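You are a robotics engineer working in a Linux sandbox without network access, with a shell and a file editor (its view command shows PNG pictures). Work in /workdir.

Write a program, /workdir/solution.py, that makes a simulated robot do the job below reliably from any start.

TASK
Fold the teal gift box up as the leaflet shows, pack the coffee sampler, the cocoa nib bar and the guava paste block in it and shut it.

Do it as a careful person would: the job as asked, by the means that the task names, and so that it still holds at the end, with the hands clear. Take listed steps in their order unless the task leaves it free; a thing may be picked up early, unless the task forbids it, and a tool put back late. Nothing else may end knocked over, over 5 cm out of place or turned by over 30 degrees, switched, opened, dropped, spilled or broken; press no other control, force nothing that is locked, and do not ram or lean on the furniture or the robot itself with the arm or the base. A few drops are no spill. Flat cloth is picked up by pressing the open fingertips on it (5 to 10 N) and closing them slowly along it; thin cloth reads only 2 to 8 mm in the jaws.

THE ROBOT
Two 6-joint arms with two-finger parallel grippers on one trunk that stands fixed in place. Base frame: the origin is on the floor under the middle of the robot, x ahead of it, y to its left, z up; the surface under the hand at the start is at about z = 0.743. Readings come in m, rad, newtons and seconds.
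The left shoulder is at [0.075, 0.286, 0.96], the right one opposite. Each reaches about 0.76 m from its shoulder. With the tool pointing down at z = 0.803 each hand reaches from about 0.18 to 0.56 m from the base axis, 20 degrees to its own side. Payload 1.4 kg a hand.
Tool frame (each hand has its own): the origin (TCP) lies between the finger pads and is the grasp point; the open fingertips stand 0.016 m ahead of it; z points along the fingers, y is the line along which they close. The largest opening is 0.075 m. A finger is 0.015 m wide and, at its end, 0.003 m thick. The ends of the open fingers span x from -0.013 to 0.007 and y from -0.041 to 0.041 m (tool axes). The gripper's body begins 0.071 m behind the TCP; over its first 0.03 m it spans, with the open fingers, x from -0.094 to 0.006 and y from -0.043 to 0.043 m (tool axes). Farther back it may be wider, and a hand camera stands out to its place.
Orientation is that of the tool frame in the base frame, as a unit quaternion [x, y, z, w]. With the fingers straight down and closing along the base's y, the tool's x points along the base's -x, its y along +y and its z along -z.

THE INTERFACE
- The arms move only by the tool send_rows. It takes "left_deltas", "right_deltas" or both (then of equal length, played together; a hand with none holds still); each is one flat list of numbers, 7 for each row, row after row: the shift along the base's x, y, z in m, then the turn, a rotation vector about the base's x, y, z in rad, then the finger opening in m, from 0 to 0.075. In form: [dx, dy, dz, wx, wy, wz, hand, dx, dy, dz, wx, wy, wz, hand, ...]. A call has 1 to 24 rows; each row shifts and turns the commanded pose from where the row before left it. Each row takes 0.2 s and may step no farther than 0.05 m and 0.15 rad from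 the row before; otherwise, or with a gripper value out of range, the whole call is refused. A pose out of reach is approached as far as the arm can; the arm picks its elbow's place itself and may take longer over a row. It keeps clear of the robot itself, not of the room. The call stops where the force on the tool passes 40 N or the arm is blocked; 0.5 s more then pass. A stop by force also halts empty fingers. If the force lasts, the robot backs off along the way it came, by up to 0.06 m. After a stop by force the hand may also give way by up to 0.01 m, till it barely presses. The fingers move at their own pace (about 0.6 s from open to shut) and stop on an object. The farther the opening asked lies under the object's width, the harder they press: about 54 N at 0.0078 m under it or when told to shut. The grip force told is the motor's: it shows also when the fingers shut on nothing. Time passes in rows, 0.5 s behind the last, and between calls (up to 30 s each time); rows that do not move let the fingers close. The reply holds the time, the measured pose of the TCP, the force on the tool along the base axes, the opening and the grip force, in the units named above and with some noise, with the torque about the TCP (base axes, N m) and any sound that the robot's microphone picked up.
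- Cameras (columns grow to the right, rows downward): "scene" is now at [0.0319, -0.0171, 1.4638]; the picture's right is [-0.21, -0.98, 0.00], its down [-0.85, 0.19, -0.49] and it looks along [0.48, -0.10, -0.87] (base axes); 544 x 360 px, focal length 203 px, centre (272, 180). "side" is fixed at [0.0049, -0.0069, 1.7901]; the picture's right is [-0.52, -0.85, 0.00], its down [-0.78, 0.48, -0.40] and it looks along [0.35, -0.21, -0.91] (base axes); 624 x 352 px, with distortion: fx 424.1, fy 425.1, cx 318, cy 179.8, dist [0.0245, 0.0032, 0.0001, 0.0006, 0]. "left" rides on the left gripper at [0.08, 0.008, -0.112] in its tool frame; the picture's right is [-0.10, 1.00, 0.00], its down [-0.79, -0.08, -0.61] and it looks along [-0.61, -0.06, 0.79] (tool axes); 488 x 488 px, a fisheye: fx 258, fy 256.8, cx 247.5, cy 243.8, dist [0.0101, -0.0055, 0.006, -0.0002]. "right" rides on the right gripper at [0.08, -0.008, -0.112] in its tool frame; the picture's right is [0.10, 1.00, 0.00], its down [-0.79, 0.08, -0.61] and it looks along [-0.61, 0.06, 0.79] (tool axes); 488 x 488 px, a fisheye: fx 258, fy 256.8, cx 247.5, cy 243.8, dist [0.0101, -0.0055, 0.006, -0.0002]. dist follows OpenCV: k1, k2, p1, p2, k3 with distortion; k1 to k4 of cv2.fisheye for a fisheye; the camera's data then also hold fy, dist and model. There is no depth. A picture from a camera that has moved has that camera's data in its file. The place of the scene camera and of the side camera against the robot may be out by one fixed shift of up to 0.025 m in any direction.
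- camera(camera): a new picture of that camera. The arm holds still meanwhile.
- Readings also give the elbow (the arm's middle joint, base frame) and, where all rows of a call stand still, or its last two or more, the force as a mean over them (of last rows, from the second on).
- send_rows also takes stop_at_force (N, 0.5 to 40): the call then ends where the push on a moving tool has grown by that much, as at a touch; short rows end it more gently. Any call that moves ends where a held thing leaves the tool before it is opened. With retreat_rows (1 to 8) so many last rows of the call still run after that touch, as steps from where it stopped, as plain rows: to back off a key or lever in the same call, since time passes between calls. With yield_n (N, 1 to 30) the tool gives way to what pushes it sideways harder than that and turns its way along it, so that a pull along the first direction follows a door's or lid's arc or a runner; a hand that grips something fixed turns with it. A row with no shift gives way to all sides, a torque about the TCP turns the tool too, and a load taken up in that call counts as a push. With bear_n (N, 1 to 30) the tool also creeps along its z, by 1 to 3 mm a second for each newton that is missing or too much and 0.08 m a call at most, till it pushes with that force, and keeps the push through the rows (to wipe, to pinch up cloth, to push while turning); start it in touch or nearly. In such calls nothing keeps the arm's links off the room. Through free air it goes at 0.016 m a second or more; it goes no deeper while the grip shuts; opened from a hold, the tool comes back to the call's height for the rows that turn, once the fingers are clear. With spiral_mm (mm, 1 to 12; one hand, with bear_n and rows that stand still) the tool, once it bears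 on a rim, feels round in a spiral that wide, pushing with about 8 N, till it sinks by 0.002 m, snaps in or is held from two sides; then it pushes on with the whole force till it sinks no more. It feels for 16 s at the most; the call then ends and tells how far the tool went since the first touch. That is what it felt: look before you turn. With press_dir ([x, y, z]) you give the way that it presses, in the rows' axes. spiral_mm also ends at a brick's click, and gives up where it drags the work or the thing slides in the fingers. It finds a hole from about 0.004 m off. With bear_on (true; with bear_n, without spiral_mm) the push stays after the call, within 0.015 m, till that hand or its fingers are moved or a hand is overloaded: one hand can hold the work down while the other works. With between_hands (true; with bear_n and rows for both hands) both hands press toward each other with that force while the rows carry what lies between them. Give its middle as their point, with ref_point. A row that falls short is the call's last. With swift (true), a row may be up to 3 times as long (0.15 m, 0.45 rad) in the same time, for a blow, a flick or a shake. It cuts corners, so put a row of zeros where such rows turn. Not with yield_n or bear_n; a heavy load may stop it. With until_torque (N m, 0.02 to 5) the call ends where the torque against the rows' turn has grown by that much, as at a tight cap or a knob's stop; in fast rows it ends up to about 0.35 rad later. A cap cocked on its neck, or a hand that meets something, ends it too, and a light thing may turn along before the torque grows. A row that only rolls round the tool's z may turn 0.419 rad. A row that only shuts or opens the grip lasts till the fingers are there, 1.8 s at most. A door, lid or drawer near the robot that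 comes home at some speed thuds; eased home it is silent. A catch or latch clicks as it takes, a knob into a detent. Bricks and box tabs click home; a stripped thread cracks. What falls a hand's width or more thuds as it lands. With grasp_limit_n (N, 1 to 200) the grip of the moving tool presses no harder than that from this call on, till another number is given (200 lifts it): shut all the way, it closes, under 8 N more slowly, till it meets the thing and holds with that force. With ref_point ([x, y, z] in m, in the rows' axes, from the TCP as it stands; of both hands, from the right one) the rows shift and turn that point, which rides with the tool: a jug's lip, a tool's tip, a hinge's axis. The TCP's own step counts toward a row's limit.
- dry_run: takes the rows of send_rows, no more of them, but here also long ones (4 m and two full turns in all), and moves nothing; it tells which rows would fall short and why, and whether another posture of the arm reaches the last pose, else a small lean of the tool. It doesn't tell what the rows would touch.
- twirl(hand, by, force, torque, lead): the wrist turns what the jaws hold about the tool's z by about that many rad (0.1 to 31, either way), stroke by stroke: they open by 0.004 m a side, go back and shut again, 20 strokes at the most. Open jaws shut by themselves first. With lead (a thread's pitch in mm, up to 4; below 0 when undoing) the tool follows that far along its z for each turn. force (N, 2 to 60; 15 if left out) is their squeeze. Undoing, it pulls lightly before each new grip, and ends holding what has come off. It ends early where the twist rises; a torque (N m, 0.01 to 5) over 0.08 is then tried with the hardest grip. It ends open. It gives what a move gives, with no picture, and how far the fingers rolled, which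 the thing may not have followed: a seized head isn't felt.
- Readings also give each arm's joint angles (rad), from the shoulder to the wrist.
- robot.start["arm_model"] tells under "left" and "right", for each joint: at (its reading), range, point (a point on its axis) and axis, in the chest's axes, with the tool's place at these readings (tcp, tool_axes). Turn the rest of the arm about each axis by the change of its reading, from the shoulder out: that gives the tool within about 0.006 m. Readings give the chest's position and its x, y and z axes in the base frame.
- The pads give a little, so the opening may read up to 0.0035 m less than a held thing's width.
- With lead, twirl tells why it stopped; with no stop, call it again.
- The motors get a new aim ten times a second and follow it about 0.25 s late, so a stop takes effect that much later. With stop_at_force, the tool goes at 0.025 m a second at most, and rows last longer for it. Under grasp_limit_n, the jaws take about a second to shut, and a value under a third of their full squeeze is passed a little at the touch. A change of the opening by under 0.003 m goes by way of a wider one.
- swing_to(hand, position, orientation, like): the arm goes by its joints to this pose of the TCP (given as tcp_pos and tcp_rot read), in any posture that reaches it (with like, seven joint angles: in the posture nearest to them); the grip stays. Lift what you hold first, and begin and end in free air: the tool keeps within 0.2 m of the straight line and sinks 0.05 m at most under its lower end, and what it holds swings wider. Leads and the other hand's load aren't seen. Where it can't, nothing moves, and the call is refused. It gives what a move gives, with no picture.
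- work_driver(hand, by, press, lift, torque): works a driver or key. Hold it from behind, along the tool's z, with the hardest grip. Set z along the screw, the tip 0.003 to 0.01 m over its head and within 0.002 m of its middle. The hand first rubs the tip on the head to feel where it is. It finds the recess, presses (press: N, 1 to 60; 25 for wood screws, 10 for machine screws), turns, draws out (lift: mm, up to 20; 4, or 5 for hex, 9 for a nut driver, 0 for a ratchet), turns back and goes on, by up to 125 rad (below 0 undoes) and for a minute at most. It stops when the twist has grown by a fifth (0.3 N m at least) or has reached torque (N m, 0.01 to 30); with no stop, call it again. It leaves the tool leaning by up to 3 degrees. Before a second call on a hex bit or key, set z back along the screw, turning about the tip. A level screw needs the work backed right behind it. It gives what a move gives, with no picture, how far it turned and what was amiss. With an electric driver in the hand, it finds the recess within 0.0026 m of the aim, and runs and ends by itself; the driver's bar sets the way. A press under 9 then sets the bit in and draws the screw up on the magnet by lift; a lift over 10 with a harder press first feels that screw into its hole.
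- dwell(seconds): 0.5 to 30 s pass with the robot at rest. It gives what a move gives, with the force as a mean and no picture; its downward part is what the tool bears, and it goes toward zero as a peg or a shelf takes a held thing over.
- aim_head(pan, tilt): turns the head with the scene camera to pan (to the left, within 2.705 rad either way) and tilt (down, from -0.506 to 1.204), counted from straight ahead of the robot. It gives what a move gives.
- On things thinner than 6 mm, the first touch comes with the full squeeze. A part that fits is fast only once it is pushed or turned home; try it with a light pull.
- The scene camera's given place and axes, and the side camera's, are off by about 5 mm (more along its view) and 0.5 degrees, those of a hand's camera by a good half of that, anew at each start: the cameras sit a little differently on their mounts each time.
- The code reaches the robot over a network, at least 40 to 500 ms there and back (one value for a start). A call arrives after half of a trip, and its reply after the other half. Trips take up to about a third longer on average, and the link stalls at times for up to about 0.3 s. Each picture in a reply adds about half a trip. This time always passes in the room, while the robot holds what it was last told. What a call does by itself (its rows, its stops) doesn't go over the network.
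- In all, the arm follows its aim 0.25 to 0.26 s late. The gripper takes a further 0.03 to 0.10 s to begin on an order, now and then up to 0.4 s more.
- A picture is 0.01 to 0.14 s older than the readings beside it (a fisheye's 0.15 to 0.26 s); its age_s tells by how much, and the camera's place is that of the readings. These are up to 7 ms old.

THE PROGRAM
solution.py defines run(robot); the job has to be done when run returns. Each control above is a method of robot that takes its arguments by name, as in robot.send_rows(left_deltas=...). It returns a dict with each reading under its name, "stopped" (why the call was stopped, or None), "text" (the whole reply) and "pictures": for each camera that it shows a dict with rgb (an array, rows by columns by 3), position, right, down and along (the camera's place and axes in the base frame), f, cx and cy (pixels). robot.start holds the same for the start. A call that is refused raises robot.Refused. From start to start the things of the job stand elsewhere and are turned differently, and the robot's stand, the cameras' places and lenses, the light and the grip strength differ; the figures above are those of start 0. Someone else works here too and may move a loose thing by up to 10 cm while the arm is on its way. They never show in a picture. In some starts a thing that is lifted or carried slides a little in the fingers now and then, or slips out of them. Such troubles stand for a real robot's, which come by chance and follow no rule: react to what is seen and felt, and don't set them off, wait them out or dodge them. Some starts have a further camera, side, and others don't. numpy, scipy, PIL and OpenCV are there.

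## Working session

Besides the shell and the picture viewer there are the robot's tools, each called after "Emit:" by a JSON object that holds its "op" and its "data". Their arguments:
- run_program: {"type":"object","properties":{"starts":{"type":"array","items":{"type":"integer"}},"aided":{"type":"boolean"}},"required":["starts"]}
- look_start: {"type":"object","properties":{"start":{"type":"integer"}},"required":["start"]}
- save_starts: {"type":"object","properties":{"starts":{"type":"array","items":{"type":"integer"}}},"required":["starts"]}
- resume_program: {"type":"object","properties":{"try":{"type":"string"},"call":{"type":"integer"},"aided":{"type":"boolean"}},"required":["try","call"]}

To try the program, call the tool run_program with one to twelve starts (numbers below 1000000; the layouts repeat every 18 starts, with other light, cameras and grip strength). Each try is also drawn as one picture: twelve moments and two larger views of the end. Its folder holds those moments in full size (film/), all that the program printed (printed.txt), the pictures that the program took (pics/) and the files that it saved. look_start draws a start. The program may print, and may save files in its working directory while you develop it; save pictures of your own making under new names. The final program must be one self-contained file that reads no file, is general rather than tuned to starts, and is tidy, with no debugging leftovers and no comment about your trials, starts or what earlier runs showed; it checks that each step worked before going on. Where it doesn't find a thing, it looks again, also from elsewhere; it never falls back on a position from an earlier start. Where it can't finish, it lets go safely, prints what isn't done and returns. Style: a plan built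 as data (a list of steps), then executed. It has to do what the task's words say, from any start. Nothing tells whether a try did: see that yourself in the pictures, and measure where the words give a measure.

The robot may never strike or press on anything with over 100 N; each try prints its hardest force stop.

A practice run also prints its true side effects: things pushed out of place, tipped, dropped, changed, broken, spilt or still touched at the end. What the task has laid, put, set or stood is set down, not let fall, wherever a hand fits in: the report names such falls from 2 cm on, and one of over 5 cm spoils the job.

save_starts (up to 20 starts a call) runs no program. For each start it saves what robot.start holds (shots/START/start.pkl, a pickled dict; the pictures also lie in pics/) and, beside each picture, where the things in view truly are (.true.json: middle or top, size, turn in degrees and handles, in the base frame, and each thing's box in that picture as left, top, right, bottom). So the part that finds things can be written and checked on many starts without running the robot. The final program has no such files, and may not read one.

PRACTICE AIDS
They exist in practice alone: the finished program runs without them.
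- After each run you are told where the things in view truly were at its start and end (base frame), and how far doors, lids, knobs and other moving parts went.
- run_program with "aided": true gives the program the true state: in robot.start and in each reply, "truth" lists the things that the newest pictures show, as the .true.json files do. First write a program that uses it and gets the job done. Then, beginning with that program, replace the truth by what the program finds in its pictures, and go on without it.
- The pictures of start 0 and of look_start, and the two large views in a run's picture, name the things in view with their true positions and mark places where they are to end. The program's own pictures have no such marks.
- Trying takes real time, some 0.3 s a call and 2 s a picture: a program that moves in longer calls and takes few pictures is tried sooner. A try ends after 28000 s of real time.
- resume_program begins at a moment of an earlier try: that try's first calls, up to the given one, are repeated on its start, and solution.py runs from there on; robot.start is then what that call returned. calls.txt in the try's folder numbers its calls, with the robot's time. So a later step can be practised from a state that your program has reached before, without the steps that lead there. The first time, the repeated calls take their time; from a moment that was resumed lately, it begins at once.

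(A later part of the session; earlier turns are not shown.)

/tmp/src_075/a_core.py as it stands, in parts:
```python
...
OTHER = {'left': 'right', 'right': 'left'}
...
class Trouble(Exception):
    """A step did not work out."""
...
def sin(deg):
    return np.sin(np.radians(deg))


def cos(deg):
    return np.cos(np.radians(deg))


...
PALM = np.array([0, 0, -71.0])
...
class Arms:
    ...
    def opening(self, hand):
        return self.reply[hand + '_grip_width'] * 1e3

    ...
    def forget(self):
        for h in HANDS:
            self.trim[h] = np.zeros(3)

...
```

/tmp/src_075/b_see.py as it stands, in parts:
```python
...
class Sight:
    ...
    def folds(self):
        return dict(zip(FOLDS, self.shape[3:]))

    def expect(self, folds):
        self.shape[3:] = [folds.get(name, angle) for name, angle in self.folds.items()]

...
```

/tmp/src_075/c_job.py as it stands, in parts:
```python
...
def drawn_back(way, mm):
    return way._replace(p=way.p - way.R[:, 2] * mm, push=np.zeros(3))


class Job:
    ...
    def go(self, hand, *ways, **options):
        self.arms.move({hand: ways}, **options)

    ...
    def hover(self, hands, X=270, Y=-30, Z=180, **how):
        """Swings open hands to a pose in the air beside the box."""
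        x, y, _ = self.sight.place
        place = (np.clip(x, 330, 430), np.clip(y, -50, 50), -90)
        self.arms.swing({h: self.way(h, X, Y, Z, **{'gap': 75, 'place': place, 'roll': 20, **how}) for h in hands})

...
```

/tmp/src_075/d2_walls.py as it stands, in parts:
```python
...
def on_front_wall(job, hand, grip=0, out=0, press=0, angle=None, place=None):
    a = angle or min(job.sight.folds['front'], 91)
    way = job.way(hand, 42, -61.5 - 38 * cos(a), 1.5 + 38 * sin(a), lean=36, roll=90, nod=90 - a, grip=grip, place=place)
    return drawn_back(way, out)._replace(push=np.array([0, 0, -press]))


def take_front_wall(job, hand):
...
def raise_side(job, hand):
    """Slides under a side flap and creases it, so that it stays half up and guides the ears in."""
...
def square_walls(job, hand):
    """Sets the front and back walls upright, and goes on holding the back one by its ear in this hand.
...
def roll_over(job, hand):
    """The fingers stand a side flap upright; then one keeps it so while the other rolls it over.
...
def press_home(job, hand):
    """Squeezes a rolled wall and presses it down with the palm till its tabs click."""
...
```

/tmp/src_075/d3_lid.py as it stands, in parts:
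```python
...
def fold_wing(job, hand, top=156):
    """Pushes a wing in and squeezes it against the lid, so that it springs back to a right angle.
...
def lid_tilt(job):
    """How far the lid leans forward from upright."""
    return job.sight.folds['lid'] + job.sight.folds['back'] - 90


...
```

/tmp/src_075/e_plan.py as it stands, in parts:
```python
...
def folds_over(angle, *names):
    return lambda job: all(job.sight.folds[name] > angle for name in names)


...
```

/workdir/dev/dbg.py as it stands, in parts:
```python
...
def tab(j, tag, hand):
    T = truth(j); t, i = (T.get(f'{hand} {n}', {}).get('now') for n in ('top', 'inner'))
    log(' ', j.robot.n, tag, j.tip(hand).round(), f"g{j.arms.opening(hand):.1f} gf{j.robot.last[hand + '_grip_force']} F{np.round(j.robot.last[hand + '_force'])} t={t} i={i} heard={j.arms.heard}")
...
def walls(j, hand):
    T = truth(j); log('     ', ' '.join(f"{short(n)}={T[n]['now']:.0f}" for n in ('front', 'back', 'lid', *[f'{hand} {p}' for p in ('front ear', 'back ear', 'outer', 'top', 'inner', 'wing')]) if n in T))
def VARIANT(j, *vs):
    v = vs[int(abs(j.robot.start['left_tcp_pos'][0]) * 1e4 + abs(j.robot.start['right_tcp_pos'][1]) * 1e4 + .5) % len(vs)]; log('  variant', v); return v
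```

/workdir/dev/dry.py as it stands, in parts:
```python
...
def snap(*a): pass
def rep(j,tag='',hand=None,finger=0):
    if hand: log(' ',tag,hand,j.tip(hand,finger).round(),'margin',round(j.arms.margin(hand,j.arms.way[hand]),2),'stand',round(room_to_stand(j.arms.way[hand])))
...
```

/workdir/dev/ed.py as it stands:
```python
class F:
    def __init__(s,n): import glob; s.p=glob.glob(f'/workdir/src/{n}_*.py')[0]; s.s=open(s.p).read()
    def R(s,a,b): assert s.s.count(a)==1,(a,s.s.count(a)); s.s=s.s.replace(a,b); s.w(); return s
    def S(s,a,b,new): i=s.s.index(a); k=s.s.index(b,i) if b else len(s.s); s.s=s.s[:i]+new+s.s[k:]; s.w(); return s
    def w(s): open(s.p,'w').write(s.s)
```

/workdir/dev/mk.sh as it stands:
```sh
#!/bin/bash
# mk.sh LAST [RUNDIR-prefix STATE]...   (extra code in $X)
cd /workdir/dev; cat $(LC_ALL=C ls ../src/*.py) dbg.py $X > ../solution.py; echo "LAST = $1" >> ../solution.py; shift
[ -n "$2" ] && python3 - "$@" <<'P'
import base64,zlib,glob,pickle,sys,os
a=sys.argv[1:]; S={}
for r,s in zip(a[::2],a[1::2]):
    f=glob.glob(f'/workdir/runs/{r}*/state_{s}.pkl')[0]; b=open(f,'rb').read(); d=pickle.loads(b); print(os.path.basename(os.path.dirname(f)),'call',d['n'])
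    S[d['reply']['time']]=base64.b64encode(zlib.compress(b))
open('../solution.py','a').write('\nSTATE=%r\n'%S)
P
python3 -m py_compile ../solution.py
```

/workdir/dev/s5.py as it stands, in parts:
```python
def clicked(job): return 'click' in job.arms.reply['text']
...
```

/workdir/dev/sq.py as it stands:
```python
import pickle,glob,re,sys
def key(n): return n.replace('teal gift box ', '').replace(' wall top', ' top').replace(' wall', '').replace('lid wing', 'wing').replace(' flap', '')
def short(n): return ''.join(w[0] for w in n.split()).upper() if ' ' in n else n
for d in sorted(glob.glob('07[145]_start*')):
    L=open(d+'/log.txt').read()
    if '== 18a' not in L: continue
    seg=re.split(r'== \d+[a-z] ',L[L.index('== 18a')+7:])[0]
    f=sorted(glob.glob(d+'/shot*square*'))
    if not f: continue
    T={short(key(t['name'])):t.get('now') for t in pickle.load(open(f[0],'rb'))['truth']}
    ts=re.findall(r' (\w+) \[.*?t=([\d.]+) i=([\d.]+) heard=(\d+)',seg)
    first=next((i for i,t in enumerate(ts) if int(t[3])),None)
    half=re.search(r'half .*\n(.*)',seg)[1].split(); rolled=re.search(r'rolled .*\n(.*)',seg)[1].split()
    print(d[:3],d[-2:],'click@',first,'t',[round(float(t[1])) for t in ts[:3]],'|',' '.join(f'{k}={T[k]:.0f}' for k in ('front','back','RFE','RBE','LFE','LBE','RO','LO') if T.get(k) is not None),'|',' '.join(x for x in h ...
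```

View /workdir/pics/a.png

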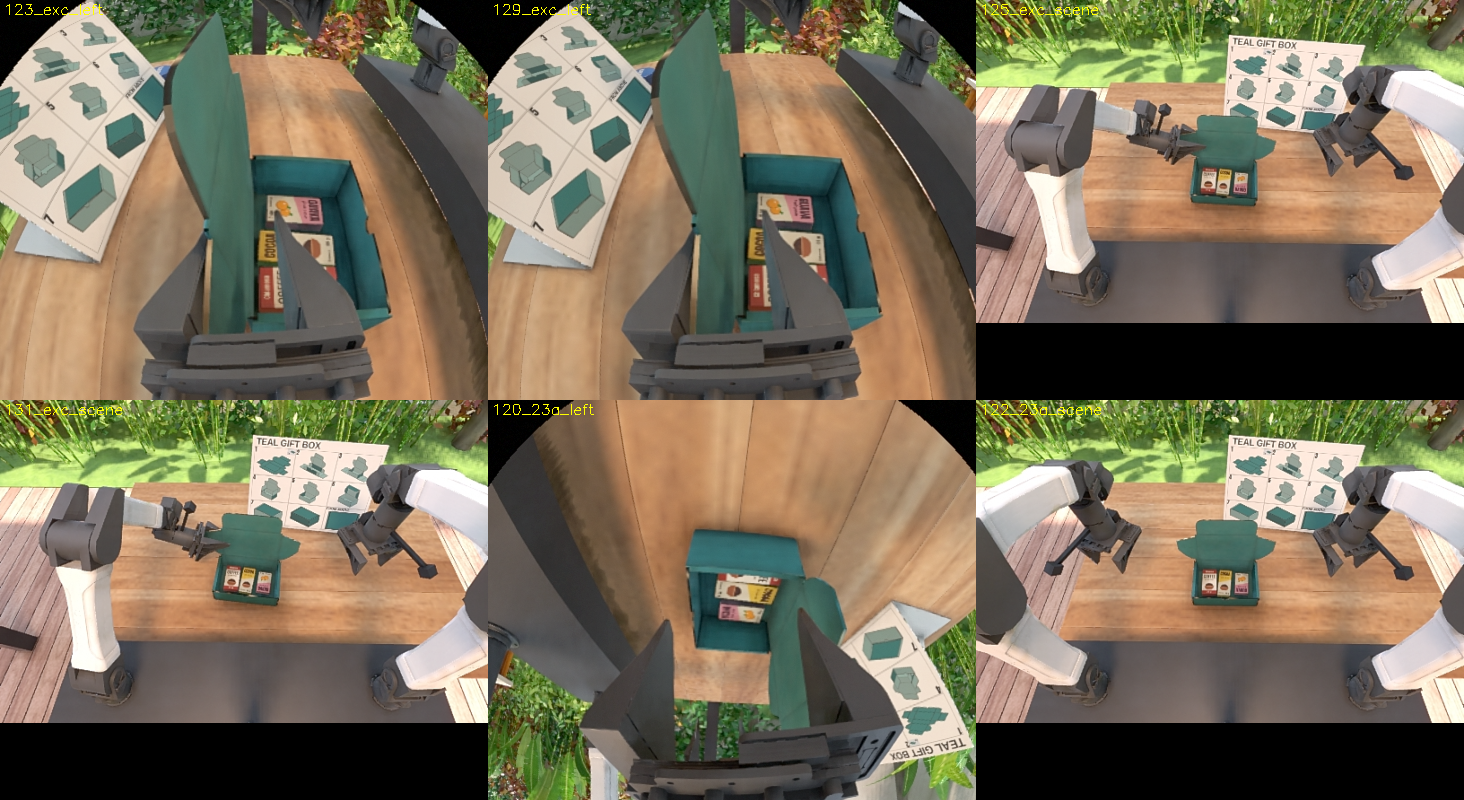

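```bash
cd /workdir/dev; python3 - <<'P'
from ed import F
f=F('d2')
f.R("61.5 + 26 * cos(a) - 38 * sin(a) - up * sin(nod) * 0.6,\n                   1.5 + 26 * sin(a) + 38 * cos(a) + up","61.5 + 30 * cos(a) - 35 * sin(a) - up * sin(nod) * 0.6,\n                   1.5 + 30 * sin(a) + 35 * cos(a) + up")
f.R("ear(0, 8, angle=95)","ear(0, 8, angle=97)")
f.R("    job.go(other, front(press=6), step=8)\n","    job.go(other, front(press=8, angle=90), step=8)\n")
f.R('''    other = OTHER[hand]
    if job.clicked:
''','''    other = OTHER[hand]
    if job.sight.folds[f'{hand} outer'] < 30:
        raise_side(job, hand)
        return
    if job.clicked:
''')
f=F('d3')
f.R("'lid', (58, 206)","'lid', (64, 206)")
f.R("    top = VARIANT(job, 146, 156)  #D\n","")
f.R("def fold_wing(job, hand, top=156)","def fold_wing(job, hand, top=151)")
f.R("lid_tilt(job) > 84 and job.sight.folds['tuck'] > 75","lid_tilt(job) > 85 and job.sight.folds['tuck'] > 62")
f=F('e')
f.R("hand in job.clicked, 3,","hand in job.clicked, 5,")
f.R("folds_over(62, 'tuck'), 3,","folds_over(62, 'tuck'), 5,")
P
cd ../runs; grep -h -A1 -E '^  [0-9]+ pressed' 07[45]_start*/log.txt | grep look | cut -c1-200; echo; for d in 075_start*; do grep -E '^ look' $d/log.txt | tail -1 | cut -c1-200; done; cd ../dev; cat dry.py
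```

```text
 look (259, 0.9, 1003) [349.   8. -81.] err[-0.2 -0.1  0.3] back=91(91) lid=90(91) tuck=85(91) RT=90(82) RI=90(97)
 look (231, 0.88, 1055) [359.  -2. -88.] err[ 0.1  1.4 -0.6] lid=83(82) tuck=85(97)
 look (246, 0.87, 937) [369.   3. -90.] err[-1.2  0.5 -0.3] back=91(91) lid=84(86) tuck=84(93)
 look (216, 0.85, 976) [373.   6. -90.] err[-0.1  1.   0.3] lid=88(90) tuck=85(89) RT=90(84) RI=90(96)
 look (174, 0.82, 971) [365.  13. -87.] err[-0.5  0.7 -0.4] back=92(91) lid=84(86) tuck=87(93) LT=90(82) LI=90(97)
 look (266, 0.9, 992) [371.   7. -89.] err[-0.5  0.4  0.1] back=91(91) lid=86(84) tuck=85(95) RT=90(80) RI=90(100)
 look (173, 0.77, 971) [375.   2. -89.] err[-0.3  0.4 -0.1] front=91(86) back=91(91) lid=88(91) tuck=73(88) RT=90(80) RI=90(99)
 look (185, 0.83, 996) [375.   2. -89.] err[-0.2  0.6 -0.1] tuck=73(88) RT=90(80) RI=90(99)
 look (192, 0.79, 975) [375.   2. -89.] err[-0.3  0.7 -0.1] tuck=73(88) RT=90(80) RI=90(99)
 look (206, 0.78, 972) [375.   2. -89.] err[-0.2  1.  -0. ] tuck=70(88) RT=90(80) RI=90(99)
 look (219, 0.87, 955) [372.   8. -86.] err[-0.1  1.3  0.5] front=88(87) lid=89(91) tuck=84(88) RW=99(94) RT=90(81) RI=90(98)
 look (185, 0.84, 1013) [380.   1. -89.] err[-1.8 -0.7 -0. ] front=93(86) back=91(91) lid=87(91) tuck=85(88)
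 look (257, 0.88, 916) [361.   6. -90.] err[-1.3  1.2 -0.2] front=94(87) back=91(91) lid=89(91) tuck=85(88)
 look (245, 0.87, 1010) [385.   4. -90.] err[-0.5  1.5  0.1] lid=90(91) tuck=85(88) RT=90(84) RI=90(95)
 look (233, 0.87, 920) [374.  15. -88.] err[-0.1 -0.2  0.4] front=88 back=91 lid=89(91) tuck=74(88) RT=90(84) RI=90(95)
 look (248, 0.86, 905) [379.   4. -90.] err[-0.1  0.8  0.6] tuck=72(88) RT=90(84) RI=90(96)
 look (242, 0.9, 909) [379.   4. -90.] err[-0.6  1.1  0.6] tuck=72(88) RT=90(84) RI=90(96)
 look (252, 0.86, 904) [378.   5. -90.] err[0.1 0.6 0.6] tuck=71(88) RT=90(84) RI=90(96)
 look (193, 0.74, 938) [373.   9. -88.] err[-0.2 -0.4 -0.2] front=92(86) back=91(91) lid=89(91) tuck=74(88)
 look (219, 0.85, 938) [373.   9. -88.] err[-0.2 -0.2 -0.2] tuck=86(88)
 look (242, 0.89, 945) [381.   4. -87.] err[-0.6 -0.1  0.1] back=91(91) lid=90(91) tuck=77(89)
 look (208, 0.8, 962) [362.   3. -91.] err[-0.3  0.9 -0.1] front=93(86) lid=88(90) tuck=73(90)
 look (240, 0.88, 1010) [376.   2. -90.] err[-0.9  1.   0.3] front=93(86) tuck=85(90)
 look (213, 0.87, 929) [367.   5. -91.] err[0.1 0.6 0.3] lid=89(91) tuck=86(88) RT=90(82) RI=90(97)

 look (437, 0.86, 1906) [419.  -5. -90.] err[-0.7  1.  -0.3] LBE=95(88)
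 look (206, 0.78, 972) [375.   2. -89.] err[-0.2  1.  -0. ] tuck=70(88) RT=90(80) RI=90(99)
 look (219, 0.87, 955) [372.   8. -86.] err[-0.1  1.3  0.5] front=88(87) lid=89(91) tuck=84(88) RW=99(94) RT=90(81) RI=90(98)
 look (185, 0.84, 1013) [380.   1. -89.] err[-1.8 -0.7 -0. ] front=93(86) back=91(91) lid=87(91) tuck=85(88)
 look (257, 0.88, 916) [361.   6. -90.] err[-1.3  1.2 -0.2] front=94(87) back=91(91) lid=89(91) tuck=85(88)
 look (245, 0.87, 1010) [385.   4. -90.] err[-0.5  1.5  0.1] lid=90(91) tuck=85(88) RT=90(84) RI=90(95)
 look (252, 0.86, 904) [378.   5. -90.] err[0.1 0.6 0.6] tuck=71(88) RT=90(84) RI=90(96)
 look (481, 0.92, 1866) [450.  -2. -86.] err[-2.5  1.6 -0.7] front=82 LFE=73(62) LBE=84(80) LO=14(13) LT=-4(1) LI=31(27) RFE=89(88) RBE=91(86) RT=46(39) RI=66(72)
 look (219, 0.85, 938) [373.   9. -88.] err[-0.2 -0.2 -0.2] tuck=86(88)
 look (242, 0.89, 945) [381.   4. -87.] err[-0.6 -0.1  0.1] back=91(91) lid=90(91) tuck=77(89)
 look (240, 0.88, 1010) [376.   2. -90.] err[-0.9  1.   0.3] front=93(86) tuck=85(90)
 look (213, 0.87, 929) [367.   5. -91.] err[0.1 0.6 0.3] lid=89(91) tuck=86(88) RT=90(82) RI=90(97)
"""dry.py STATE 'code': runs a step against a perfect robot to check reach and syntax."""
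import sys,pickle,glob,os,numpy as np
SRC=''.join(open(f).read() for f in sorted(glob.glob('/workdir/src/*.py')))+open('/workdir/dev/dbg.py').read()
exec(SRC)
import builtins
def log(*a): builtins.print(*a)
st=pickle.load(open(sys.argv[1],'rb'))
class Rb:
    Refused=RuntimeError
    def __init__(s): s.start=dict(st['reply']); s.r=dict(s.start); s.r['text']=''; s.r['stopped']=None; s.r['truth']=[]
    def send_rows(s,**k):
        s.r=dict(s.r)
        for h in HANDS:
            if h+'_deltas' in k:
                D=np.reshape(k[h+'_deltas'],(-1,7)); p=np.array(s.r[h+'_tcp_pos']); q=Rotation.from_quat(s.r[h+'_tcp_rot'])
                assert len(D)<=24
                for d in D:
                    assert np.linalg.norm(d[:3])<=.05 and np.linalg.norm(d[3:6])<=.15,d
                    p=p+d[:3]; q=Rotation.from_rotvec(d[3:6])*q
                s.r[h+'_tcp_pos']=list(p); s.r[h+'_tcp_rot']=list(q.as_quat()); s.r[h+'_grip_width']=max(d[6],MINW); n=len(D)
        s.r['time']+=.2*n+.7
        return s.r
    def dwell(s,seconds): s.r['time']+=seconds; return s.r
    def dry_run(s,**k): return {'text':'every row is in reach'}
    def swing_to(s,**k): return s.r
    def aim_head(s,**k): return s.r
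MINW=0.003
spy=Spy(Rb()); j=job=Job(spy); spy.job=j
j.__dict__.update(st['job']); j.sight.state[:]=st['state']; j.sight.spread=st['spread']
for h in HANDS: j.arms.restart(h,75); j.arms.sent[h]=j.arms.reading(h)
Job.glance=lambda *a,**k:True
def snap(*a): pass
def rep(j,tag='',hand=None,finger=0):
    if hand: log(' ',tag,hand,j.tip(hand,finger).round(),'margin',round(j.arms.margin(hand,j.arms.way[hand]),2),'stand',round(room_to_stand(j.arms.way[hand])))
t0=spy.rb.r['time']
exec(sys.argv[2]); log('took',spy.rb.r['time']-t0,'s',spy.n,'calls')
```

```bash
cd /workdir/runs; python3 ../dev/sq.py; for s in 72 84; do echo "### $s"; awk '/^== 18a/{p=1} p' 075_start$s/log.txt | cut -c1-200 | head -90; done
```

```text
071 36 click@ 1 t [70, 80, 80] | front=92 back=84 RFE=101 RBE=84 LFE=90 LBE=90 RO=47 LO=49 | RI=58 RT=94 | 456 squeezed [95. 25. 27.] g8.5 gf54.4 F[ 0. 2. -0.] t=70.1 i=110.0 heard=0
071 37 click@ 2 t [71, 71, 80] | front=92 RFE=97 RBE=86 LFE=91 LBE=90 RO=46 LO=45 | RI=58 RT=92 | 488 squeezed [93. 28. 26.] g8.9 gf59.4 F[ 1. 2. -0.] t=70.6 i=109.5 heard=0
071 38 click@ None t [56, 59, 60] | front=92 RFE=97 RBE=88 LFE=93 LBE=88 RO=47 LO=47 | RI=107 | 504 squeezed [92. 25. 22.] g7.8 gf57.5 F[ 2. 3. -3.] t=56.2 i=123.2 heard=0
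071 39 click@ None t [2] | front=92 RFE=101 RBE=87 LFE=95 LBE=89 RO=49 LO=46 | RT=5 | 451 squeezed [103. 23. 16.] g0.2 gf38.1 F[ 3. -1. -2.] t=2.2 i=14.4 heard=0
071 44 click@ 6 t [69, 69, 70] | front=92 back=85 RFE=103 RBE=84 LFE=88 LBE=91 RO=45 LO=48 | RI=53 RT=94 | 468 squeezed [93. 24. 26.] g8.5 gf27.5 F[ 2. 4. -2.] t=68.7 i=111.3 heard=0
071 49 click@ 2 t [70, 72, 80] | front=92 back=89 RFE=94 RBE=86 LFE=91 LBE=91 RO=49 LO=47 | RI=74 RO=88 RT=79 | 614 squeezed [93. 24. 24.] g8.8 gf57.3 F[0. 0. 0.] t=69.7 i=110.4 heard=0
071 50 click@ 1 t [70, 80, 80] | front=92 back=86 RFE=102 RBE=85 LFE=91 LBE=90 RO=48 LO=47 | RI=60 RT=93 | 650 squeezed [98. 26. 26.] g8.8 gf54.4 F[1. 0. 1.] t=70.5 i=109.6 heard=0
074 58 click@ 1 t [70, 80, 80] | front=92 back=85 RFE=94 RBE=83 LFE=88 LBE=89 RO=45 LO=39 | RO=89 RT=55 RI=52 | front=86 RFE=89 RBE=89 RO=89 RT=96 RI=55
074 59 click@ 1 t [70, 80, 80] | front=92 back=85 RFE=97 RBE=83 LFE=92 LBE=88 RO=44 LO=46 | RO=89 RT=78 RI=30 | front=86 RFE=89 RBE=89 RO=89 RT=95 RI=61
074 60 click@ 2 t [70, 73, 80] | front=92 RFE=96 RBE=85 LFE=95 LBE=89 RO=45 LO=46 | RO=87 RT=66 RI=45 | front=91 RFE=92 RBE=89 RO=89 RT=91 RI=62
074 61 click@ 1 t [70, 80, 80] | front=92 RFE=96 RBE=84 LFE=91 LBE=90 RO=46 LO=48 | RO=90 RT=60 RI=48 | front=86 RFE=89 RBE=89 RO=89 RT=96 RI=54
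074 63 click@ 2 t [69, 75, 80] | front=92 RFE=94 RBE=86 LFE=94 LBE=88 RO=47 LO=45 | RO=85 RT=82 RI=34 | front=91 RFE=90 RBE=90 RO=89 RT=92 RI=63
074 64 click@ None t [64, 64, 66] | front=92 back=84 RFE=100 RBE=81 LFE=92 LBE=90 RO=46 LO=48 | RO=91 RT=58 RI=39 | front=91 RFE=99 RBE=90 RO=90 RT=63 RI=83
074 65 click@ None t [58, 58, 58] | front=92 RFE=94 RBE=86 LFE=93 LBE=89 RO=48 LO=48 | RO=91 RT=56 RI=41 | front=91 RFE=94 RBE=92 RO=90 RT=60 RI=87
074 66 click@ None t [60, 60, 61] | front=92 RFE=99 RBE=87 LFE=92 LBE=88 RO=48 LO=46 | RO=91 RT=62 RI=34 | front=91 RFE=99 RBE=92 RO=90 RT=62 RI=86
074 69 click@ 2 t [71, 79, 80] | front=92 RFE=93 RBE=85 LFE=94 LBE=90 RO=47 LO=46 | RO=85 RT=85 RI=29 | front=86 RFE=89 RBE=89 RO=89 RT=95 RI=58
074 70 click@ 6 t [68, 69, 71] | front=92 RFE=90 RBE=85 LFE=100 LBE=88 RO=48 LO=48 | RO=84 RT=76 RI=38 | front=91 RFE=90 RBE=89 RO=89 RT=81 RI=78
074 71 click@ 14 t [62, 62, 63] | front=92 RFE=97 RBE=87 LFE=91 LBE=87 RO=47 LO=47 | RO=90 RT=59 RI=54 | front=91 RFE=97 RBE=90 RO=90 RT=63 RI=90
075 72 click@ None t [67, 66, 64] | front=82 back=83 RFE=95 LFE=88 LBE=86 RO=46 LO=45 | RO=90 RT=60 RI=52 | front=82 RFE=89 RBE=89 RO=88 RT=71 RI=79
075 73 click@ 5 t [72, 72, 75] | front=92 back=84 RFE=93 RBE=86 LFE=92 LBE=88 RO=47 LO=47 | RO=89 RT=80 RI=30 | front=88 RFE=91 RBE=89 RO=88 RT=83 RI=68
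075 74 click@ 1 t [70, 80, 80] | front=92 RFE=92 RBE=87 LFE=90 LBE=90 RO=48 LO=47 | RO=84 RT=73 RI=43 | front=86 RFE=89 RBE=89 RO=89 RT=96 RI=55
075 75 click@ 1 t [70, 80, 81] | front=92 RFE=95 RBE=83 LFE=99 LBE=89 RO=48 LO=47 | RO=84 RT=79 RI=36 | front=90 RFE=90 RBE=89 RO=89 RT=92 RI=59
075 80 click@ 3 t [70, 71, 73] | front=92 RFE=100 RBE=86 LFE=92 LBE=89 RO=48 LO=46 | RO=90 RT=59 RI=55 | front=89 RFE=92 RBE=89 RO=89 RT=90 RI=62
075 82 click@ 1 t [70, 80, 80] | front=92 RFE=100 RBE=91 LFE=90 LBE=89 RO=46 LO=47 | RO=85 RT=67 RI=46 | front=86 RFE=90 RBE=89 RO=88 RT=82 RI=65
075 83 click@ 3 t [70, 71, 79] | front=92 RFE=93 RBE=85 LFE=93 LBE=88 RO=47 LO=48 | RO=86 RT=81 RI=32 | front=86 RFE=90 RBE=89 RO=88 RT=87 RI=63
075 84 click@ None t [68, 68, 68] | front=92 RFE=95 RBE=88 LFE=88 LBE=87 RO=48 LO=43 | RO=86 RT=74 RI=39 | front=86 RFE=91 RBE=89 RO=88 RT=70 RI=83
075 85 click@ 2 t [70, 76, 80] | front=92 RFE=94 RBE=88 LFE=100 LBE=90 RO=46 LO=48 | RO=83 RT=73 RI=46 | front=90 RFE=90 RBE=89 RO=89 RT=91 RI=64
075 86 click@ None t [64, 63, 63] | front=92 back=82 RFE=89 RBE=86 LFE=97 LBE=89 RO=47 LO=47 | RO=90 RT=54 RI=58 | front=89 RFE=89 RBE=89 RO=88 RT=70 RI=82
075 87 click@ None t [57, 57, 57] | front=92 back=81 RFE=100 RBE=84 LFE=95 LBE=90 RO=48 LO=47 | RO=90 RT=71 RI=36 | front=90 RFE=94 RBE=89 RO=88 RT=63 RI=87
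075 88 click@ 20 t [61, 61, 61] | front=92 RFE=91 RBE=86 LFE=88 LBE=87 RO=47 LO=44 | RO=87 RT=75 RI=35 | front=88 RFE=92 RBE=89 RO=89 RT=67 RI=87
### 72
== 18a roll the right side wall over the ears call 429 t=824
  435 front wall r[ 41 -66  40] g2 F[ 3 -4  0] box[418 -13 -92] RI=25 RO=46 RT=1
  443 ear l[93 36 40] g2 F[-1 -1  3] box[418 -12 -92] 
  448 square l[96 26 30] g2 F[ 2  4 13] box[425 -12 -88] back=83 LFE=88
  449 square r[ 45 -57  38] g6 F[  6 -13   8] box[425 -12 -88] 
  454 back off r[ 45 -56  39] g2 F[-2  2  4] box[425 -12 -89] 
      front=82 back=83 RFE=95 RO=46 RT=1
  459 raised r[ 97 -13  85] g0 F[ 1 -1 -3] box[424 -12 -89] RBE=89 RO=88
  460 spread r[122  -4  59] g54 F[3 0 6] box[424 -12 -89] RBE=104 RFE=101 RI=43 RO=92 RT=12
      RFE=101 RBE=104 RO=92 RT=12 RI=43
  461 half r[99 -9 48] g39 F[ 2 -3  3] box[425 -12 -88] RBE=90 RFE=96 RI=52 RT=60
      front=82 RFE=96 RBE=90 RO=90 RT=60 RI=52
  463 rolled r[100 -11  27] g35 F[ 3 -3  2] box[425 -12 -88] RFE=89 RI=79 RO=88 RT=71
      front=82 RFE=89 RBE=89 RO=88 RT=71 RI=79
  466 squeezed [92. 23. 23.] g9.0 gf54.7 F[ 0.  2. -1.] t=67.0 i=112.9 heard=0
  467 palm10 [93. 23. 21.] g9.0 gf18.0 F[-10.  -2.  23.] t=65.5 i=114.4 heard=0
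  468 palm18 [94. 22. 17.] g9.1 gf18.9 F[-8. -2. 27.] t=64.0 i=115.8 heard=0
  469 palm21 [95. 21. 14.] g9.4 gf11.6 F[-9. -2. 29.] t=64.0 i=115.8 heard=0
  470 palm24 [96. 21. 14.] g9.8 gf6.7 F[-8. -2. 32.] t=64.0 i=115.7 heard=0
  471 palm25 [97. 20. 13.] g9.9 gf6.5 F[-8. -1. 32.] t=64.2 i=115.6 heard=0
  472 open [92. 13.  5.] g25.9 gf0.4 F[-8.  1. 31.] t=64.6 i=101.3 heard=0
  473 eased [88. 19. 13.] g25.9 gf0.3 F[-2.  2. -2.] t=63.1 i=104.1 heard=0
  475 squeezed [92. 23. 23.] g8.9 gf53.8 F[1. 2. 0.] t=62.2 i=117.5 heard=0
  476 palm10 [93. 23. 19.] g9.2 gf18.9 F[-8. -2. 24.] t=62.6 i=117.1 heard=0
  477 palm18 [95. 21. 14.] g9.3 gf19.3 F[-9. -3. 26.] t=63.3 i=116.5 heard=0
  478 palm21 [96. 20. 12.] g9.6 gf11.9 F[-7.  0. 27.] t=63.6 i=116.2 heard=0
  479 palm24 [97. 20. 12.] g10.0 gf6.5 F[-7. -2. 31.] t=64.3 i=115.5 heard=0
  480 palm25 [98. 18. 11.] g10.0 gf6.8 F[-8. -2. 33.] t=64.6 i=115.2 heard=0
  481 open [92. 13.  5.] g25.8 gf0.6 F[-7.  1. 33.] t=65.2 i=100.2 heard=0
  482 eased [88. 20. 14.] g25.8 gf0.1 F[-3.  0. -1.] t=63.1 i=104.4 heard=0
  484 squeezed [92. 24. 22.] g8.8 gf54.7 F[0. 2. 1.] t=62.8 i=117.0 heard=0
  485 palm10 [93. 23. 18.] g9.1 gf18.3 F[-9. -2. 24.] t=63.1 i=116.7 heard=0
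  486 palm18 [96. 20. 12.] g9.2 gf19.4 F[-10.  -3.  29.] t=63.6 i=116.1 heard=0
  487 palm21 [97. 20. 11.] g9.3 gf11.7 F[-8. -2. 30.] t=64.0 i=115.8 heard=0
  488 palm24 [97. 20. 11.] g9.7 gf7.0 F[-8. -1. 32.] t=64.5 i=115.3 heard=0
  489 palm25 [98. 19. 10.] g10.0 gf7.2 F[-10.  -3.  33.] t=65.2 i=114.6 heard=0
  !490 t=921 stopped in row 2 (right hand): the force on the tool passed its limit at 40 N (the readings are from after the
  491 eased [93. 23. 13.] g26.0 gf0.0 F[-2.  1.  0.] t=61.0 i=108.9 heard=0
 look (499, 0.9, 1996) [415. -18. -90.] err[-1.2  1.3 -0.3] back=79 LFE=93(82) LO=40(39) RFE=92(86) RO=41(40) RT=40(31) RI=47(57)
== 18b roll the right side wall over the ears call 500 t=936
  506 front wall r[ 41 -64  39] g2 F[ 2 -3  2] box[417 -21 -90] back=79 LFE=82 RBE=85 RFE=86 RI=57 RO=40 RT=31
  512 ear l[94 29 35] g2 F[-2  0  5] box[417 -21 -90] LO=39
  517 square l[96 24 29] g2 F[-1  1 13] box[419 -19 -88] front=92 LFE=76 LO=0
  518 square r[ 43 -54  38] g2 F[ 0 -5  7] box[419 -19 -88] 
  522 back off r[ 42 -59  39] g3 F[-2  3  5] box[417 -21 -90] tilt1 z0.745 LO=11 RFE=88
      front=90 RFE=88 RBE=85 RO=40 RI=57
  526 spread r[ 97 -12  56] g48 F[ 2 -1 -3] box[419 -20 -88] LO=8 RBE=89 RI=65 RO=88 RT=36
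      front=90 RFE=90 RBE=89 RO=88 RT=36 RI=65
  527 half r[105 -11  47] g39 F[2 0 5] box[419 -20 -88] RI=89 RO=79
      RFE=90 RBE=88 RO=79 RT=34 RI=89
  !528 t=986 stopped in row 2 (right hand): the held thing left the tool; the commanded pose is now the measured one
  530 rolled r[102 -16  23] g35 F[ 2 -3  2] box[420 -20 -88] RI=101 RO=88 RT=55
      front=90 RFE=90 RBE=89 RO=88 RT=55 RI=101
  533 squeezed [91. 25. 23.] g8.1 gf53.9 F[2. 4. 0.] t=61.5 i=118.2 heard=0
  534 palm10 [92. 24. 21.] g8.6 gf18.1 F[-8. -2. 21.] t=61.6 i=118.1 heard=0
  535 palm18 [94. 23. 17.] g8.6 gf18.7 F[-10.  -1.  25.] t=63.5 i=116.3 heard=0
  536 palm21 [95. 21. 14.] g9.1 gf12.0 F[-9. -3. 28.] t=69.8 i=110.2 heard=0
  !537 t=1001 heard: click, click
  537 palm24 [96. 21. 13.] g9.4 gf6.9 F[-6. -2. 32.] t=80.7 i=99.6 heard=2
  538 palm25 [96. 21. 12.] g9.5 gf7.5 F[-7. -1. 31.] t=82.9 i=97.5 heard=2
  539 open [90. 19. 10.] g26.1 gf0.0 F[-6.  2. 31.] t=89.8 i=89.6 heard=2
  540 eased [87. 27. 19.] g25.9 gf0.0 F[-2.  1. -0.] t=89.9 i=89.5 heard=2
 look (401, 0.85, 1812) [411.  -2. -80.] err[-1.4  2.1 -0.4] front=90 back=85 LFE=93(74) LBE=94(88) LO=21(9) LT=-12(1) LI=21(25) RO=90(90) RT=90(90) RI=90(90)
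== 19a roll the left side wall over the ears call 549 t=1020
-- bring [415.   0. -90.]
  554 front wall l[ 41 -61  40] g2 F[-4 -3  2] box[414  -6 -80] back=86 RI=90
 look (425, 0.9, 1849) [418.  -1. -89.] err[-0.1  3.5  0.2] LFE=93(74) LBE=93(88) LO=18(8) LT=-11(1)
  569 front wall r[ 44 -61  39] g2 F[-1  0  0] box[418  -6 -90] RT=90
  574 raised l[ 94 -12  85] g0 F[-2 -1 -3] box[418  -7 -90] 
  575 spread l[114  -2  59] g54 F[ 2 -1  3] box[418  -7 -90] 
      front=90 LFE=74 LBE=88 LO=9 LT=1 LI=24 LW=1
  576 half l[109 -17  36] g38 F[-2 -2  1] box[418  -7 -90] 
      front=90 LFE=74 LBE=88 LO=9 LT=1 LI=24
  578 rolled l[109 -19  19] g35 F[-3 -2  2] box[418  -7 -90] 
      front=90 LFE=74 LBE=88 LO=9 LT=1 LI=24
  581 squeezed [92. 29. 25.] g2.1 gf53.8 F[ 3. -4.  1.] t=0.6 i=24.3 heard=2
PRINT   trouble: the left side flap did not roll over
TROUBLE Trouble('the left side flap did not roll over') ['side_wall:1520']
  581 exc l[92 29 25] g2 F[4 3 1] box[418  -6 -90] LFE=87 LO=11
  582 exc r[ 46 -61  37] g2 F[-1  1 10] box[418  -6 -90] 
 look (441, 0.87, 1891) [418.  -4. -90.] err[-0.6  0.6 -0.2] LBE=95(88) LO=11(11) LT=0(1) LI=29(24)
== 19b roll the left side wall over the ears call 599 t=1104
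  605 front wall r[ 42 -61  40] g3 F[-1  2  1] box[418  -6 -90] 
  610 raised l[ 93 -12  86] g0 F[-2 -3 -2] box[419  -7 -90] 
  611 spread l[115  -1  58] g54 F[1 1 2] box[419  -7 -90] 
      front=91 LFE=87 LBE=88 LO=11 LT=0 LI=23 LW=1
  612 half l[110 -17  37] g39 F[-1 -2  2] box[419  -7 -90] 
      front=91 LFE=87 LBE=88 LO=11 LT=0 LI=23
  614 rolled l[110 -17  20] g35 F[-4 -3  1] box[419  -7 -90] 
      front=91 LFE=87 LBE=88 LO=11 LT=0 LI=23
### 84
== 18a roll the right side wall over the ears call 523 t=1024
  529 front wall r[ 42 -64  38] g2 F[ 2 -2  0] box[411 -12 -86] front=85 RI=20 RO=48 RT=1
  535 ear l[93 34 38] g2 F[-2 -2  2] box[412 -11 -86] LBE=89
  540 square l[94 25 29] g2 F[ 3  2 10] box[413 -11 -85] front=92 LFE=88
  541 square r[ 44 -56  37] g3 F[ 2 -9  6] box[413 -11 -85] 
  546 back off r[ 43 -59  38] g3 F[-2  7  1] box[412 -11 -85] front=88 LO=42
      front=88 RFE=95 RBE=88 RO=47 RT=1
  551 raised r[ 96 -11  83] g0 F[ 1  4 -3] box[413 -11 -85] tilt1 z0.746 RO=90
  552 spread r[134   1  55] g54 F[ 6 -2  5] box[414  -9 -84] tilt1 z0.746 RBE=94 RFE=106 RI=32 RT=15
      RFE=106 RBE=94 RO=91 RT=15 RI=32
  553 half r[97 -7 48] g39 F[0 0 4] box[413  -4 -85] RBE=89 RFE=96 RI=39 RO=86 RT=74
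      front=86 RFE=96 RBE=89 RO=86 RT=74 RI=39
  555 rolled r[98 -9 25] g35 F[ 1 -3  2] box[414  -5 -85] RFE=91 RI=83 RO=88 RT=70
      front=86 RFE=91 RBE=89 RO=88 RT=70 RI=83
  558 squeezed [91. 24. 22.] g8.7 gf55.0 F[-0.  3.  0.] t=68.0 i=112.1 heard=0
  559 palm10 [91. 24. 17.] g9.3 gf19.3 F[-9. -4. 22.] t=67.9 i=112.0 heard=0
  560 palm18 [91. 24. 13.] g9.3 gf19.7 F[-6. -1. 24.] t=68.2 i=111.7 heard=0
  561 palm21 [92. 22.  9.] g9.4 gf11.7 F[-6. -1. 26.] t=68.3 i=111.7 heard=0
  562 palm24 [93. 20.  7.] g9.5 gf6.5 F[-6.  0. 28.] t=68.3 i=111.6 heard=0
  563 palm25 [93. 19.  7.] g9.5 gf6.7 F[-4. -1. 29.] t=68.4 i=111.6 heard=0
  564 open [88. 16.  3.] g25.4 gf0.1 F[-5.  2. 29.] t=66.5 i=99.9 heard=0
  565 eased [87. 25. 14.] g25.5 gf0.2 F[-2.  0. -2.] t=66.2 i=101.4 heard=0
  567 squeezed [90. 24. 22.] g8.4 gf54.9 F[0. 2. 0.] t=67.2 i=112.8 heard=0
  568 palm10 [90. 24. 16.] g9.3 gf19.6 F[-7. -2. 21.] t=67.6 i=112.4 heard=0
  569 palm18 [91. 22. 11.] g9.4 gf19.4 F[-7. -0. 25.] t=68.1 i=111.9 heard=0
  570 palm21 [92. 20.  8.] g9.2 gf12.6 F[-6. -1. 27.] t=68.3 i=111.7 heard=0
  571 palm24 [92. 19.  7.] g9.7 gf6.1 F[-6. -2. 29.] t=68.5 i=111.5 heard=0
  572 palm25 [93. 17.  5.] g9.7 gf7.0 F[-6.  1. 29.] t=68.5 i=111.5 heard=0
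  !573 t=1107 stopped in row 2 (right hand): the force on the tool passed its limit at 40 N (the readings are from after the
  574 eased [90. 23. 13.] g25.9 gf0.1 F[-1.  3.  0.] t=62.7 i=106.2 heard=0
  576 squeezed [92. 17. 15.] g8.5 gf55.2 F[2. 3. 0.] t=65.3 i=114.7 heard=0
  577 palm10 [92. 14.  6.] g8.9 gf19.0 F[-9. -3. 28.] t=65.5 i=114.3 heard=0
  578 palm18 [93. 12.  3.] g8.9 gf19.2 F[-8. -2. 34.] t=65.5 i=114.3 heard=0
  !579 t=1115 stopped in row 2 (right hand): the force on the tool passed its limit at 40 N (the readings are from after the
  580 eased [91. 21. 12.] g26.3 gf0.3 F[-2.  1.  1.] t=61.7 i=109.7 heard=0
 look (402, 0.85, 1787) [417.  -8. -82.] err[-1.5  2.5 -0.6] front=82 back=79 LFE=93(84) LBE=89(84) LO=41(39) RFE=93(86) RT=45(38) RI=64(68)
== 18b roll the right side wall over the ears call 589 t=1130
-- bring [415.   0. -90.]
  593 front wall r[ 42 -64  38] g3 F[ 1 -3  1] box[422 -11 -82] back=78 front=81 LFE=84 RFE=86 RI=68 RO=50 RT=39
 look (414, 0.88, 1813) [416.  -4. -90.] err[-0.3 -1.2 -0.3] LFE=93(84) LT=-4(1) RFE=93(86) RT=44(39)
  606 front wall r[ 43 -64  40] g2 F[-2  3  0] box[421  -1 -90] RFE=95 RO=46
  611 ear l[95 29 34] g2 F[ 0 -2  5] box[420  -2 -90] LO=39
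  616 square l[94 24 29] g2 F[ 0  1 12] box[421  -1 -89] front=92 LFE=79 LO=0
  617 square r[ 45 -57  39] g3 F[  3 -10   6] box[421  -1 -89] 
  622 back off r[ 44 -60  40] g3 F[-4  3 -1] box[419  -2 -90] front=89 LO=11
      front=89 RFE=95 RO=44 RT=39 RI=68
  626 spread r[ 97 -11  55] g48 F[ 4 -4 -2] box[420  -2 -89] RI=65 RO=88 RT=36
      front=89 RFE=95 RBE=89 RO=88 RT=36 RI=65
  627 half r[104 -11  47] g39 F[ 2 -3  6] box[420  -2 -89] RBE=92 RI=83 RO=82
      front=89 RFE=95 RBE=92 RO=82 RT=36 RI=83
  !628 t=1203 stopped in row 8 (right hand): the held thing left the tool; the commanded pose is now the measured one
  629 rolled r[102 -14  25] g35 F[-2  3  1] box[424  -4 -89] tilt1 z0.746 RBE=89 RFE=91 RI=96 RO=88 RT=54
      front=87 RFE=91 RBE=89 RO=88 RT=54 RI=96
  632 squeezed [95. 21. 24.] g8.7 gf55.3 F[1. 2. 0.] t=66.4 i=113.5 heard=0
  633 palm10 [95. 21. 20.] g9.5 gf19.8 F[-9. -5. 22.] t=66.6 i=113.3 heard=0
  634 palm18 [95. 20. 14.] g9.6 gf20.3 F[-7. -5. 23.] t=67.4 i=112.5 heard=0
  635 palm21 [95. 20. 12.] g9.8 gf11.5 F[-6. -4. 24.] t=67.8 i=112.1 heard=0
  636 palm24 [96. 18.  8.] g10.3 gf9.0 F[-5. -3. 27.] t=68.3 i=111.6 heard=0
  637 palm25 [97. 18.  7.] g10.4 gf5.8 F[-4. -2. 27.] t=68.7 i=111.3 heard=0
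  638 open [93. 18.  6.] g26.2 gf0.0 F[-2.  1. 27.] t=59.2 i=105.0 heard=0
  639 eased [94. 23. 16.] g26.6 gf0.7 F[-1.  0. -2.] t=59.2 i=107.5 heard=0
  641 squeezed [94. 21. 23.] g8.7 gf55.2 F[0. 2. 0.] t=63.9 i=115.9 heard=0
  642 palm10 [94. 19. 17.] g9.2 gf19.1 F[-8. -2. 22.] t=64.5 i=115.3 heard=0
  643 palm18 [95. 18. 12.] g9.2 gf19.4 F[-6. -0. 24.] t=65.7 i=114.2 heard=0
  644 palm21 [96. 17.  8.] g9.3 gf12.3 F[-6. -0. 25.] t=66.5 i=113.4 heard=0
  645 palm24 [97. 15.  5.] g9.6 gf6.8 F[-5. -0. 27.] t=67.2 i=112.8 heard=0
  646 palm25 [98. 14.  5.] g9.6 gf6.7 F[-5.  1. 28.] t=67.4 i=112.6 heard=0
  647 open [94. 13.  3.] g25.4 gf0.0 F[-3.  3. 28.] t=64.1 i=102.2 heard=0
  648 eased [94. 21. 13.] g25.7 gf0.7 F[-1.  0. -3.] t=63.1 i=103.7 heard=0
  650 squeezed [95. 19. 21.] g8.6 gf52.0 F[1. 3. 0.] t=65.4 i=114.5 heard=0
  651 palm10 [96. 17. 13.] g9.1 gf20.1 F[-8. -3. 22.] t=66.0 i=113.9 heard=0
  652 palm18 [97. 14.  7.] g9.0 gf19.5 F[-6. -1. 26.] t=67.4 i=112.5 heard=0
  653 palm21 [99. 12.  5.] g9.4 gf12.0 F[-6. -0. 28.] t=68.0 i=111.9 heard=0
  654 palm24 [99. 11.  4.] g9.5 gf6.8 F[-6. -0. 31.] t=68.6 i=111.4 heard=0
  655 palm25 [99. 11.  3.] g9.5 gf7.4 F[-6.  1. 31.] t=68.8 i=111.2 heard=0
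  656 open [94.  9.  1.] g25.4 gf0.1 F[-4.  3. 33.] t=65.6 i=100.4 heard=0
  657 eased [93. 19. 12.] g25.7 gf0.1 F[-0.  1. -3.] t=64.7 i=102.5 heard=0
 look (394, 0.84, 1864) [421.  -7. -86.] err[-1.2  1.3  0.1] front=86 LFE=93(80) LO=23(12) LT=-11(1) LI=23(27) RFE=93(87) RT=48(38) RI=60(69)
== 18c roll the right side wall over the ears call 666 t=1262
  674 front wall r[ 38 -55  50] g2 F[-1  1  5] box[440  -8 -85] front=78 RFE=95 RI=69 RO=52 RT=34
  680 ear l[91 30 35] g2 F[-3 -3  3] box[440  -8 -85] 
  685 square l[95 29 33] g2 F[-1  1 11] box[442  -6 -83] front=88 LBE=84 LFE=71
  686 square r[ 39 -45  49] g2 F[ 1 -4 16] box[442  -6 -83] 
  691 back off r[ 33 -49  54] g2 F[-1  3  4] box[440  -5 -85] tilt1 z0.746 front=85
      front=85 RFE=95 RO=52 RT=34 RI=69
  695 spread r[ 99 -14  55] g48 F[ 4 -5 -1] box[439  -4 -85] tilt1 z0.747 LBE=88 RO=86 RT=37
      front=85 RFE=95 RBE=88 RO=86 RT=37 RI=69
  696 half r[103 -10  45] g39 F[ 2 -3  3] box[441  -5 -84] RI=90 RT=31
      front=85 RFE=95 RBE=88 RO=85 RT=31 RI=90
  698 rolled r[103 -13  29] g35 F[ 3 -4  4] box[442  -6 -83] LBE=85 LFE=68 RFE=92 RI=104 RO=89 RT=44
```

```bash
cd /workdir/dev; python3 - <<'P'
from ed import F
f=F('d2')
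f.S('def press_home(job, hand):','',"""def press_home(job, hand):
    \"\"\"Squeezes a rolled wall and presses it down with the palm till its tabs click.

    If the first wall won't go, the other hand lets the back wall loose, so that the palm can square it.
    \"\"\"
    def at(Z, grip, press=0):
        return job.way(hand, 94.5, 29, Z, nod=47, grip=grip, push=(0, 0, -press))._replace(point=PALM)

    def astride(gap, Y=29, nod=47):
        return job.way(hand, 100 + (gap - 10) / 6, Y, 26, nod=nod, gap=gap, finger=1)

    def bear(*stages):
        for press, squeeze in stages:
            job.go(hand, *[at(13, 0, press + more)] * 3, step=8, grasp_limit_n=squeeze)
            tab(job, f'palm{press}', hand)  #D

    heard, other = job.arms.heard, OTHER[hand]
    job.go(hand, astride(32, 10, 35), step=8)
    for more in (0, 2, 4):
        job.go(hand, astride(26), step=8)
        job.go(hand, astride(18), *[at(26, 0)] * 7, grasp_limit_n=200)
        tab(job, 'squeezed', hand)  #D
        if not 4.5 < job.arms.opening(hand) < 15:
            raise Trouble(f'the {hand} side flap did not roll over')
        with suppress(Blocked):
            bear((10, 18), (18, 18), (21, 12))
            if job.arms.heard == heard and not job.clicked:
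                job.go(other, *[drawn_back(job.arms.way[other], 0)._replace(grip=13)] * 3)
                rep(job, 'loosened', other); snap(job, 'scene', 'loose'); walls(job, hand)  #D
            bear((24, 7), (25, 4))
            job.go(hand, *[at(13, 26, 22 + more)] * 3, *[at(13, 26, 27 + more)] * 3, grasp_limit_n=200)
            tab(job, 'open', hand)  #D
        job.go(hand, *[at(20, 26, 3)] * 3, grasp_limit_n=200)
        tab(job, 'eased', hand)  #D
        if job.arms.heard > heard:
            break


def side_wall(job, hand):
    \"\"\"Rolls one side wall over the ears while the other hand holds the box. A flap that has sunk is creased anew first.\"\"\"
    other = OTHER[hand]
    if job.sight.folds[f'{hand} outer'] < 30:
        job.sunk.add(hand)
    if job.sunk:
        raise_side(job, job.sunk.pop())
        return
    if job.clicked:
        job.hover([hand])
        take_front_wall(job, other)
        job.go(other, on_front_wall(job, other, press=12, angle=91), step=8)
    else:
        square_walls(job, other)
    heard = job.arms.heard
    try:
        roll_over(job, hand)
        press_home(job, hand)
    finally:
        if job.arms.heard > heard:
            job.clicked.add(hand)
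        elif not job.clicked:
            job.sunk.add(other)
    job.arms.forget()
    for h in (hand, other):
        way = drawn_back(job.arms.way[h], 0)._replace(grip=40 if hand in job.clicked or h == other else 75)
        job.go(h, way, way, way, drawn_back(way, 90), step=15)
    job.sight.expect({'front': 88, 'back': 84})
""")
F('e').R("hand in job.clicked, 5,","hand in job.clicked, 7,")
F('c').R("        self.packed = set()\n","        self.sunk = set()           # the sides whose flaps need creasing anew\n        self.packed = set()\n")
P
sed -i 's/^j.__dict__.update(st\[.job.\]);/j.__dict__.update(st["job"]);/' dry.py
python3 dry.py ../runs/075_start84/state_18a.pkl "
MINW=0.009
import contextlib
def walls(*a): pass
side_wall(j,'right'); log('sunk',j.sunk); MINW=0.003; side_wall(j,'right'); log('sunk',j.sunk)" 2>&1 | tail -60; python3 dry.py ../runs/075_start83/state_23c.pkl "j.sight.place[:]=berth(347); fold_tuck(j)" | tail; python3 dry.py ../runs/075_start83/state_25a.pkl "fold_wing(j,'left')" | tail -3
```

```text
  front wall right [ 39. -59.  50.] margin 0.84 stand 130
Traceback (most recent call last):
  File "/workdir/dev/dry.py", line 36, in <module>
    exec(sys.argv[2]); log('took',spy.rb.r['time']-t0,'s',spy.n,'calls')
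    ~~~~^^^^^^^^^^^^^
  File "<string>", line 5, in <module>
  File "<string>", line 1532, in side_wall
  File "<string>", line 1424, in square_walls
  File "<string>", line 1159, in take_front_wall
Trouble: the hand missed the front wall
  lid left [ 68.  79. 143.] margin 0.17 stand 213
  top right [ 24.  31. 169.] margin 0.99 stand 152
took 57.80000000000064 s 29 calls
  wing112 left [ 73.  28. 130.] margin 0.27 stand 213
  top left [ 59.  43. 137.] margin 0.15 stand 214
took 56.400000000000546 s 29 calls
```

```bash
cd /workdir/dev; python3 dry.py ../runs/075_start84/state_18a.pkl "
def walls(*a): pass
def tab(*a): pass
ph=press_home
def press_home(j,h):
    global MINW
    MINW=0.009; ph(j,h); MINW=0.003
side_wall(j,'right'); log('sunk',j.sunk); side_wall(j,'right'); log('sunk',j.sunk)" 2>&1 | tail -40; cat ../src/b_see.py ../src/bb_things.py | grep -n '#D'
```

```text
  front wall right [ 39. -59.  50.] margin 0.84 stand 130
  ear left [97. 33. 36.] margin 1.1 stand 110
  square left [105.  -1.   1.] margin 0.77 stand 77
  square right [ 54. -66.  26.] margin 0.94 stand 161
  back off right [ 59. -77.  15.] margin 0.83 stand 131
  raised right [91. -6. 93.] margin 0.88 stand 88
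  spread right [114.  -5.  53.] margin 0.92 stand 97
  half right [107. -19.  34.] margin 0.84 stand 84
  rolled right [108. -19.  18.] margin 0.77 stand 77
  loosened left [83. 32. 34.] margin 0.77 stand 77
  loosened left [83. 32. 34.] margin 0.77 stand 77
  loosened left [83. 32. 34.] margin 0.77 stand 77
sunk {'left'}
  front wall right [ 38. -56.  51.] margin 0.91 stand 140
  raised left [90. -8. 93.] margin 0.68 stand 68
sunk set()
took 163.00000000000205 s 97 calls
288:        self.note = (round(good), round(good / (trust.sum() + 1e-9), 2), round(CARD.agreement(views, state[:19])))  #D
```

```bash
cd /workdir/dev; ./mk.sh 27 && rm -rf /tmp/src_076 && cp -r ../src /tmp/src_076 && tail -2 ../solution.py; df -h /workdir | tail -1
```

```text
    v = vs[int(abs(j.robot.start['left_tcp_pos'][0]) * 1e4 + abs(j.robot.start['right_tcp_pos'][1]) * 1e4 + .5) % len(vs)]; log('  variant', v); return v
LAST = 27
/dev/vda        252G  8.6G   73G  11% /
```

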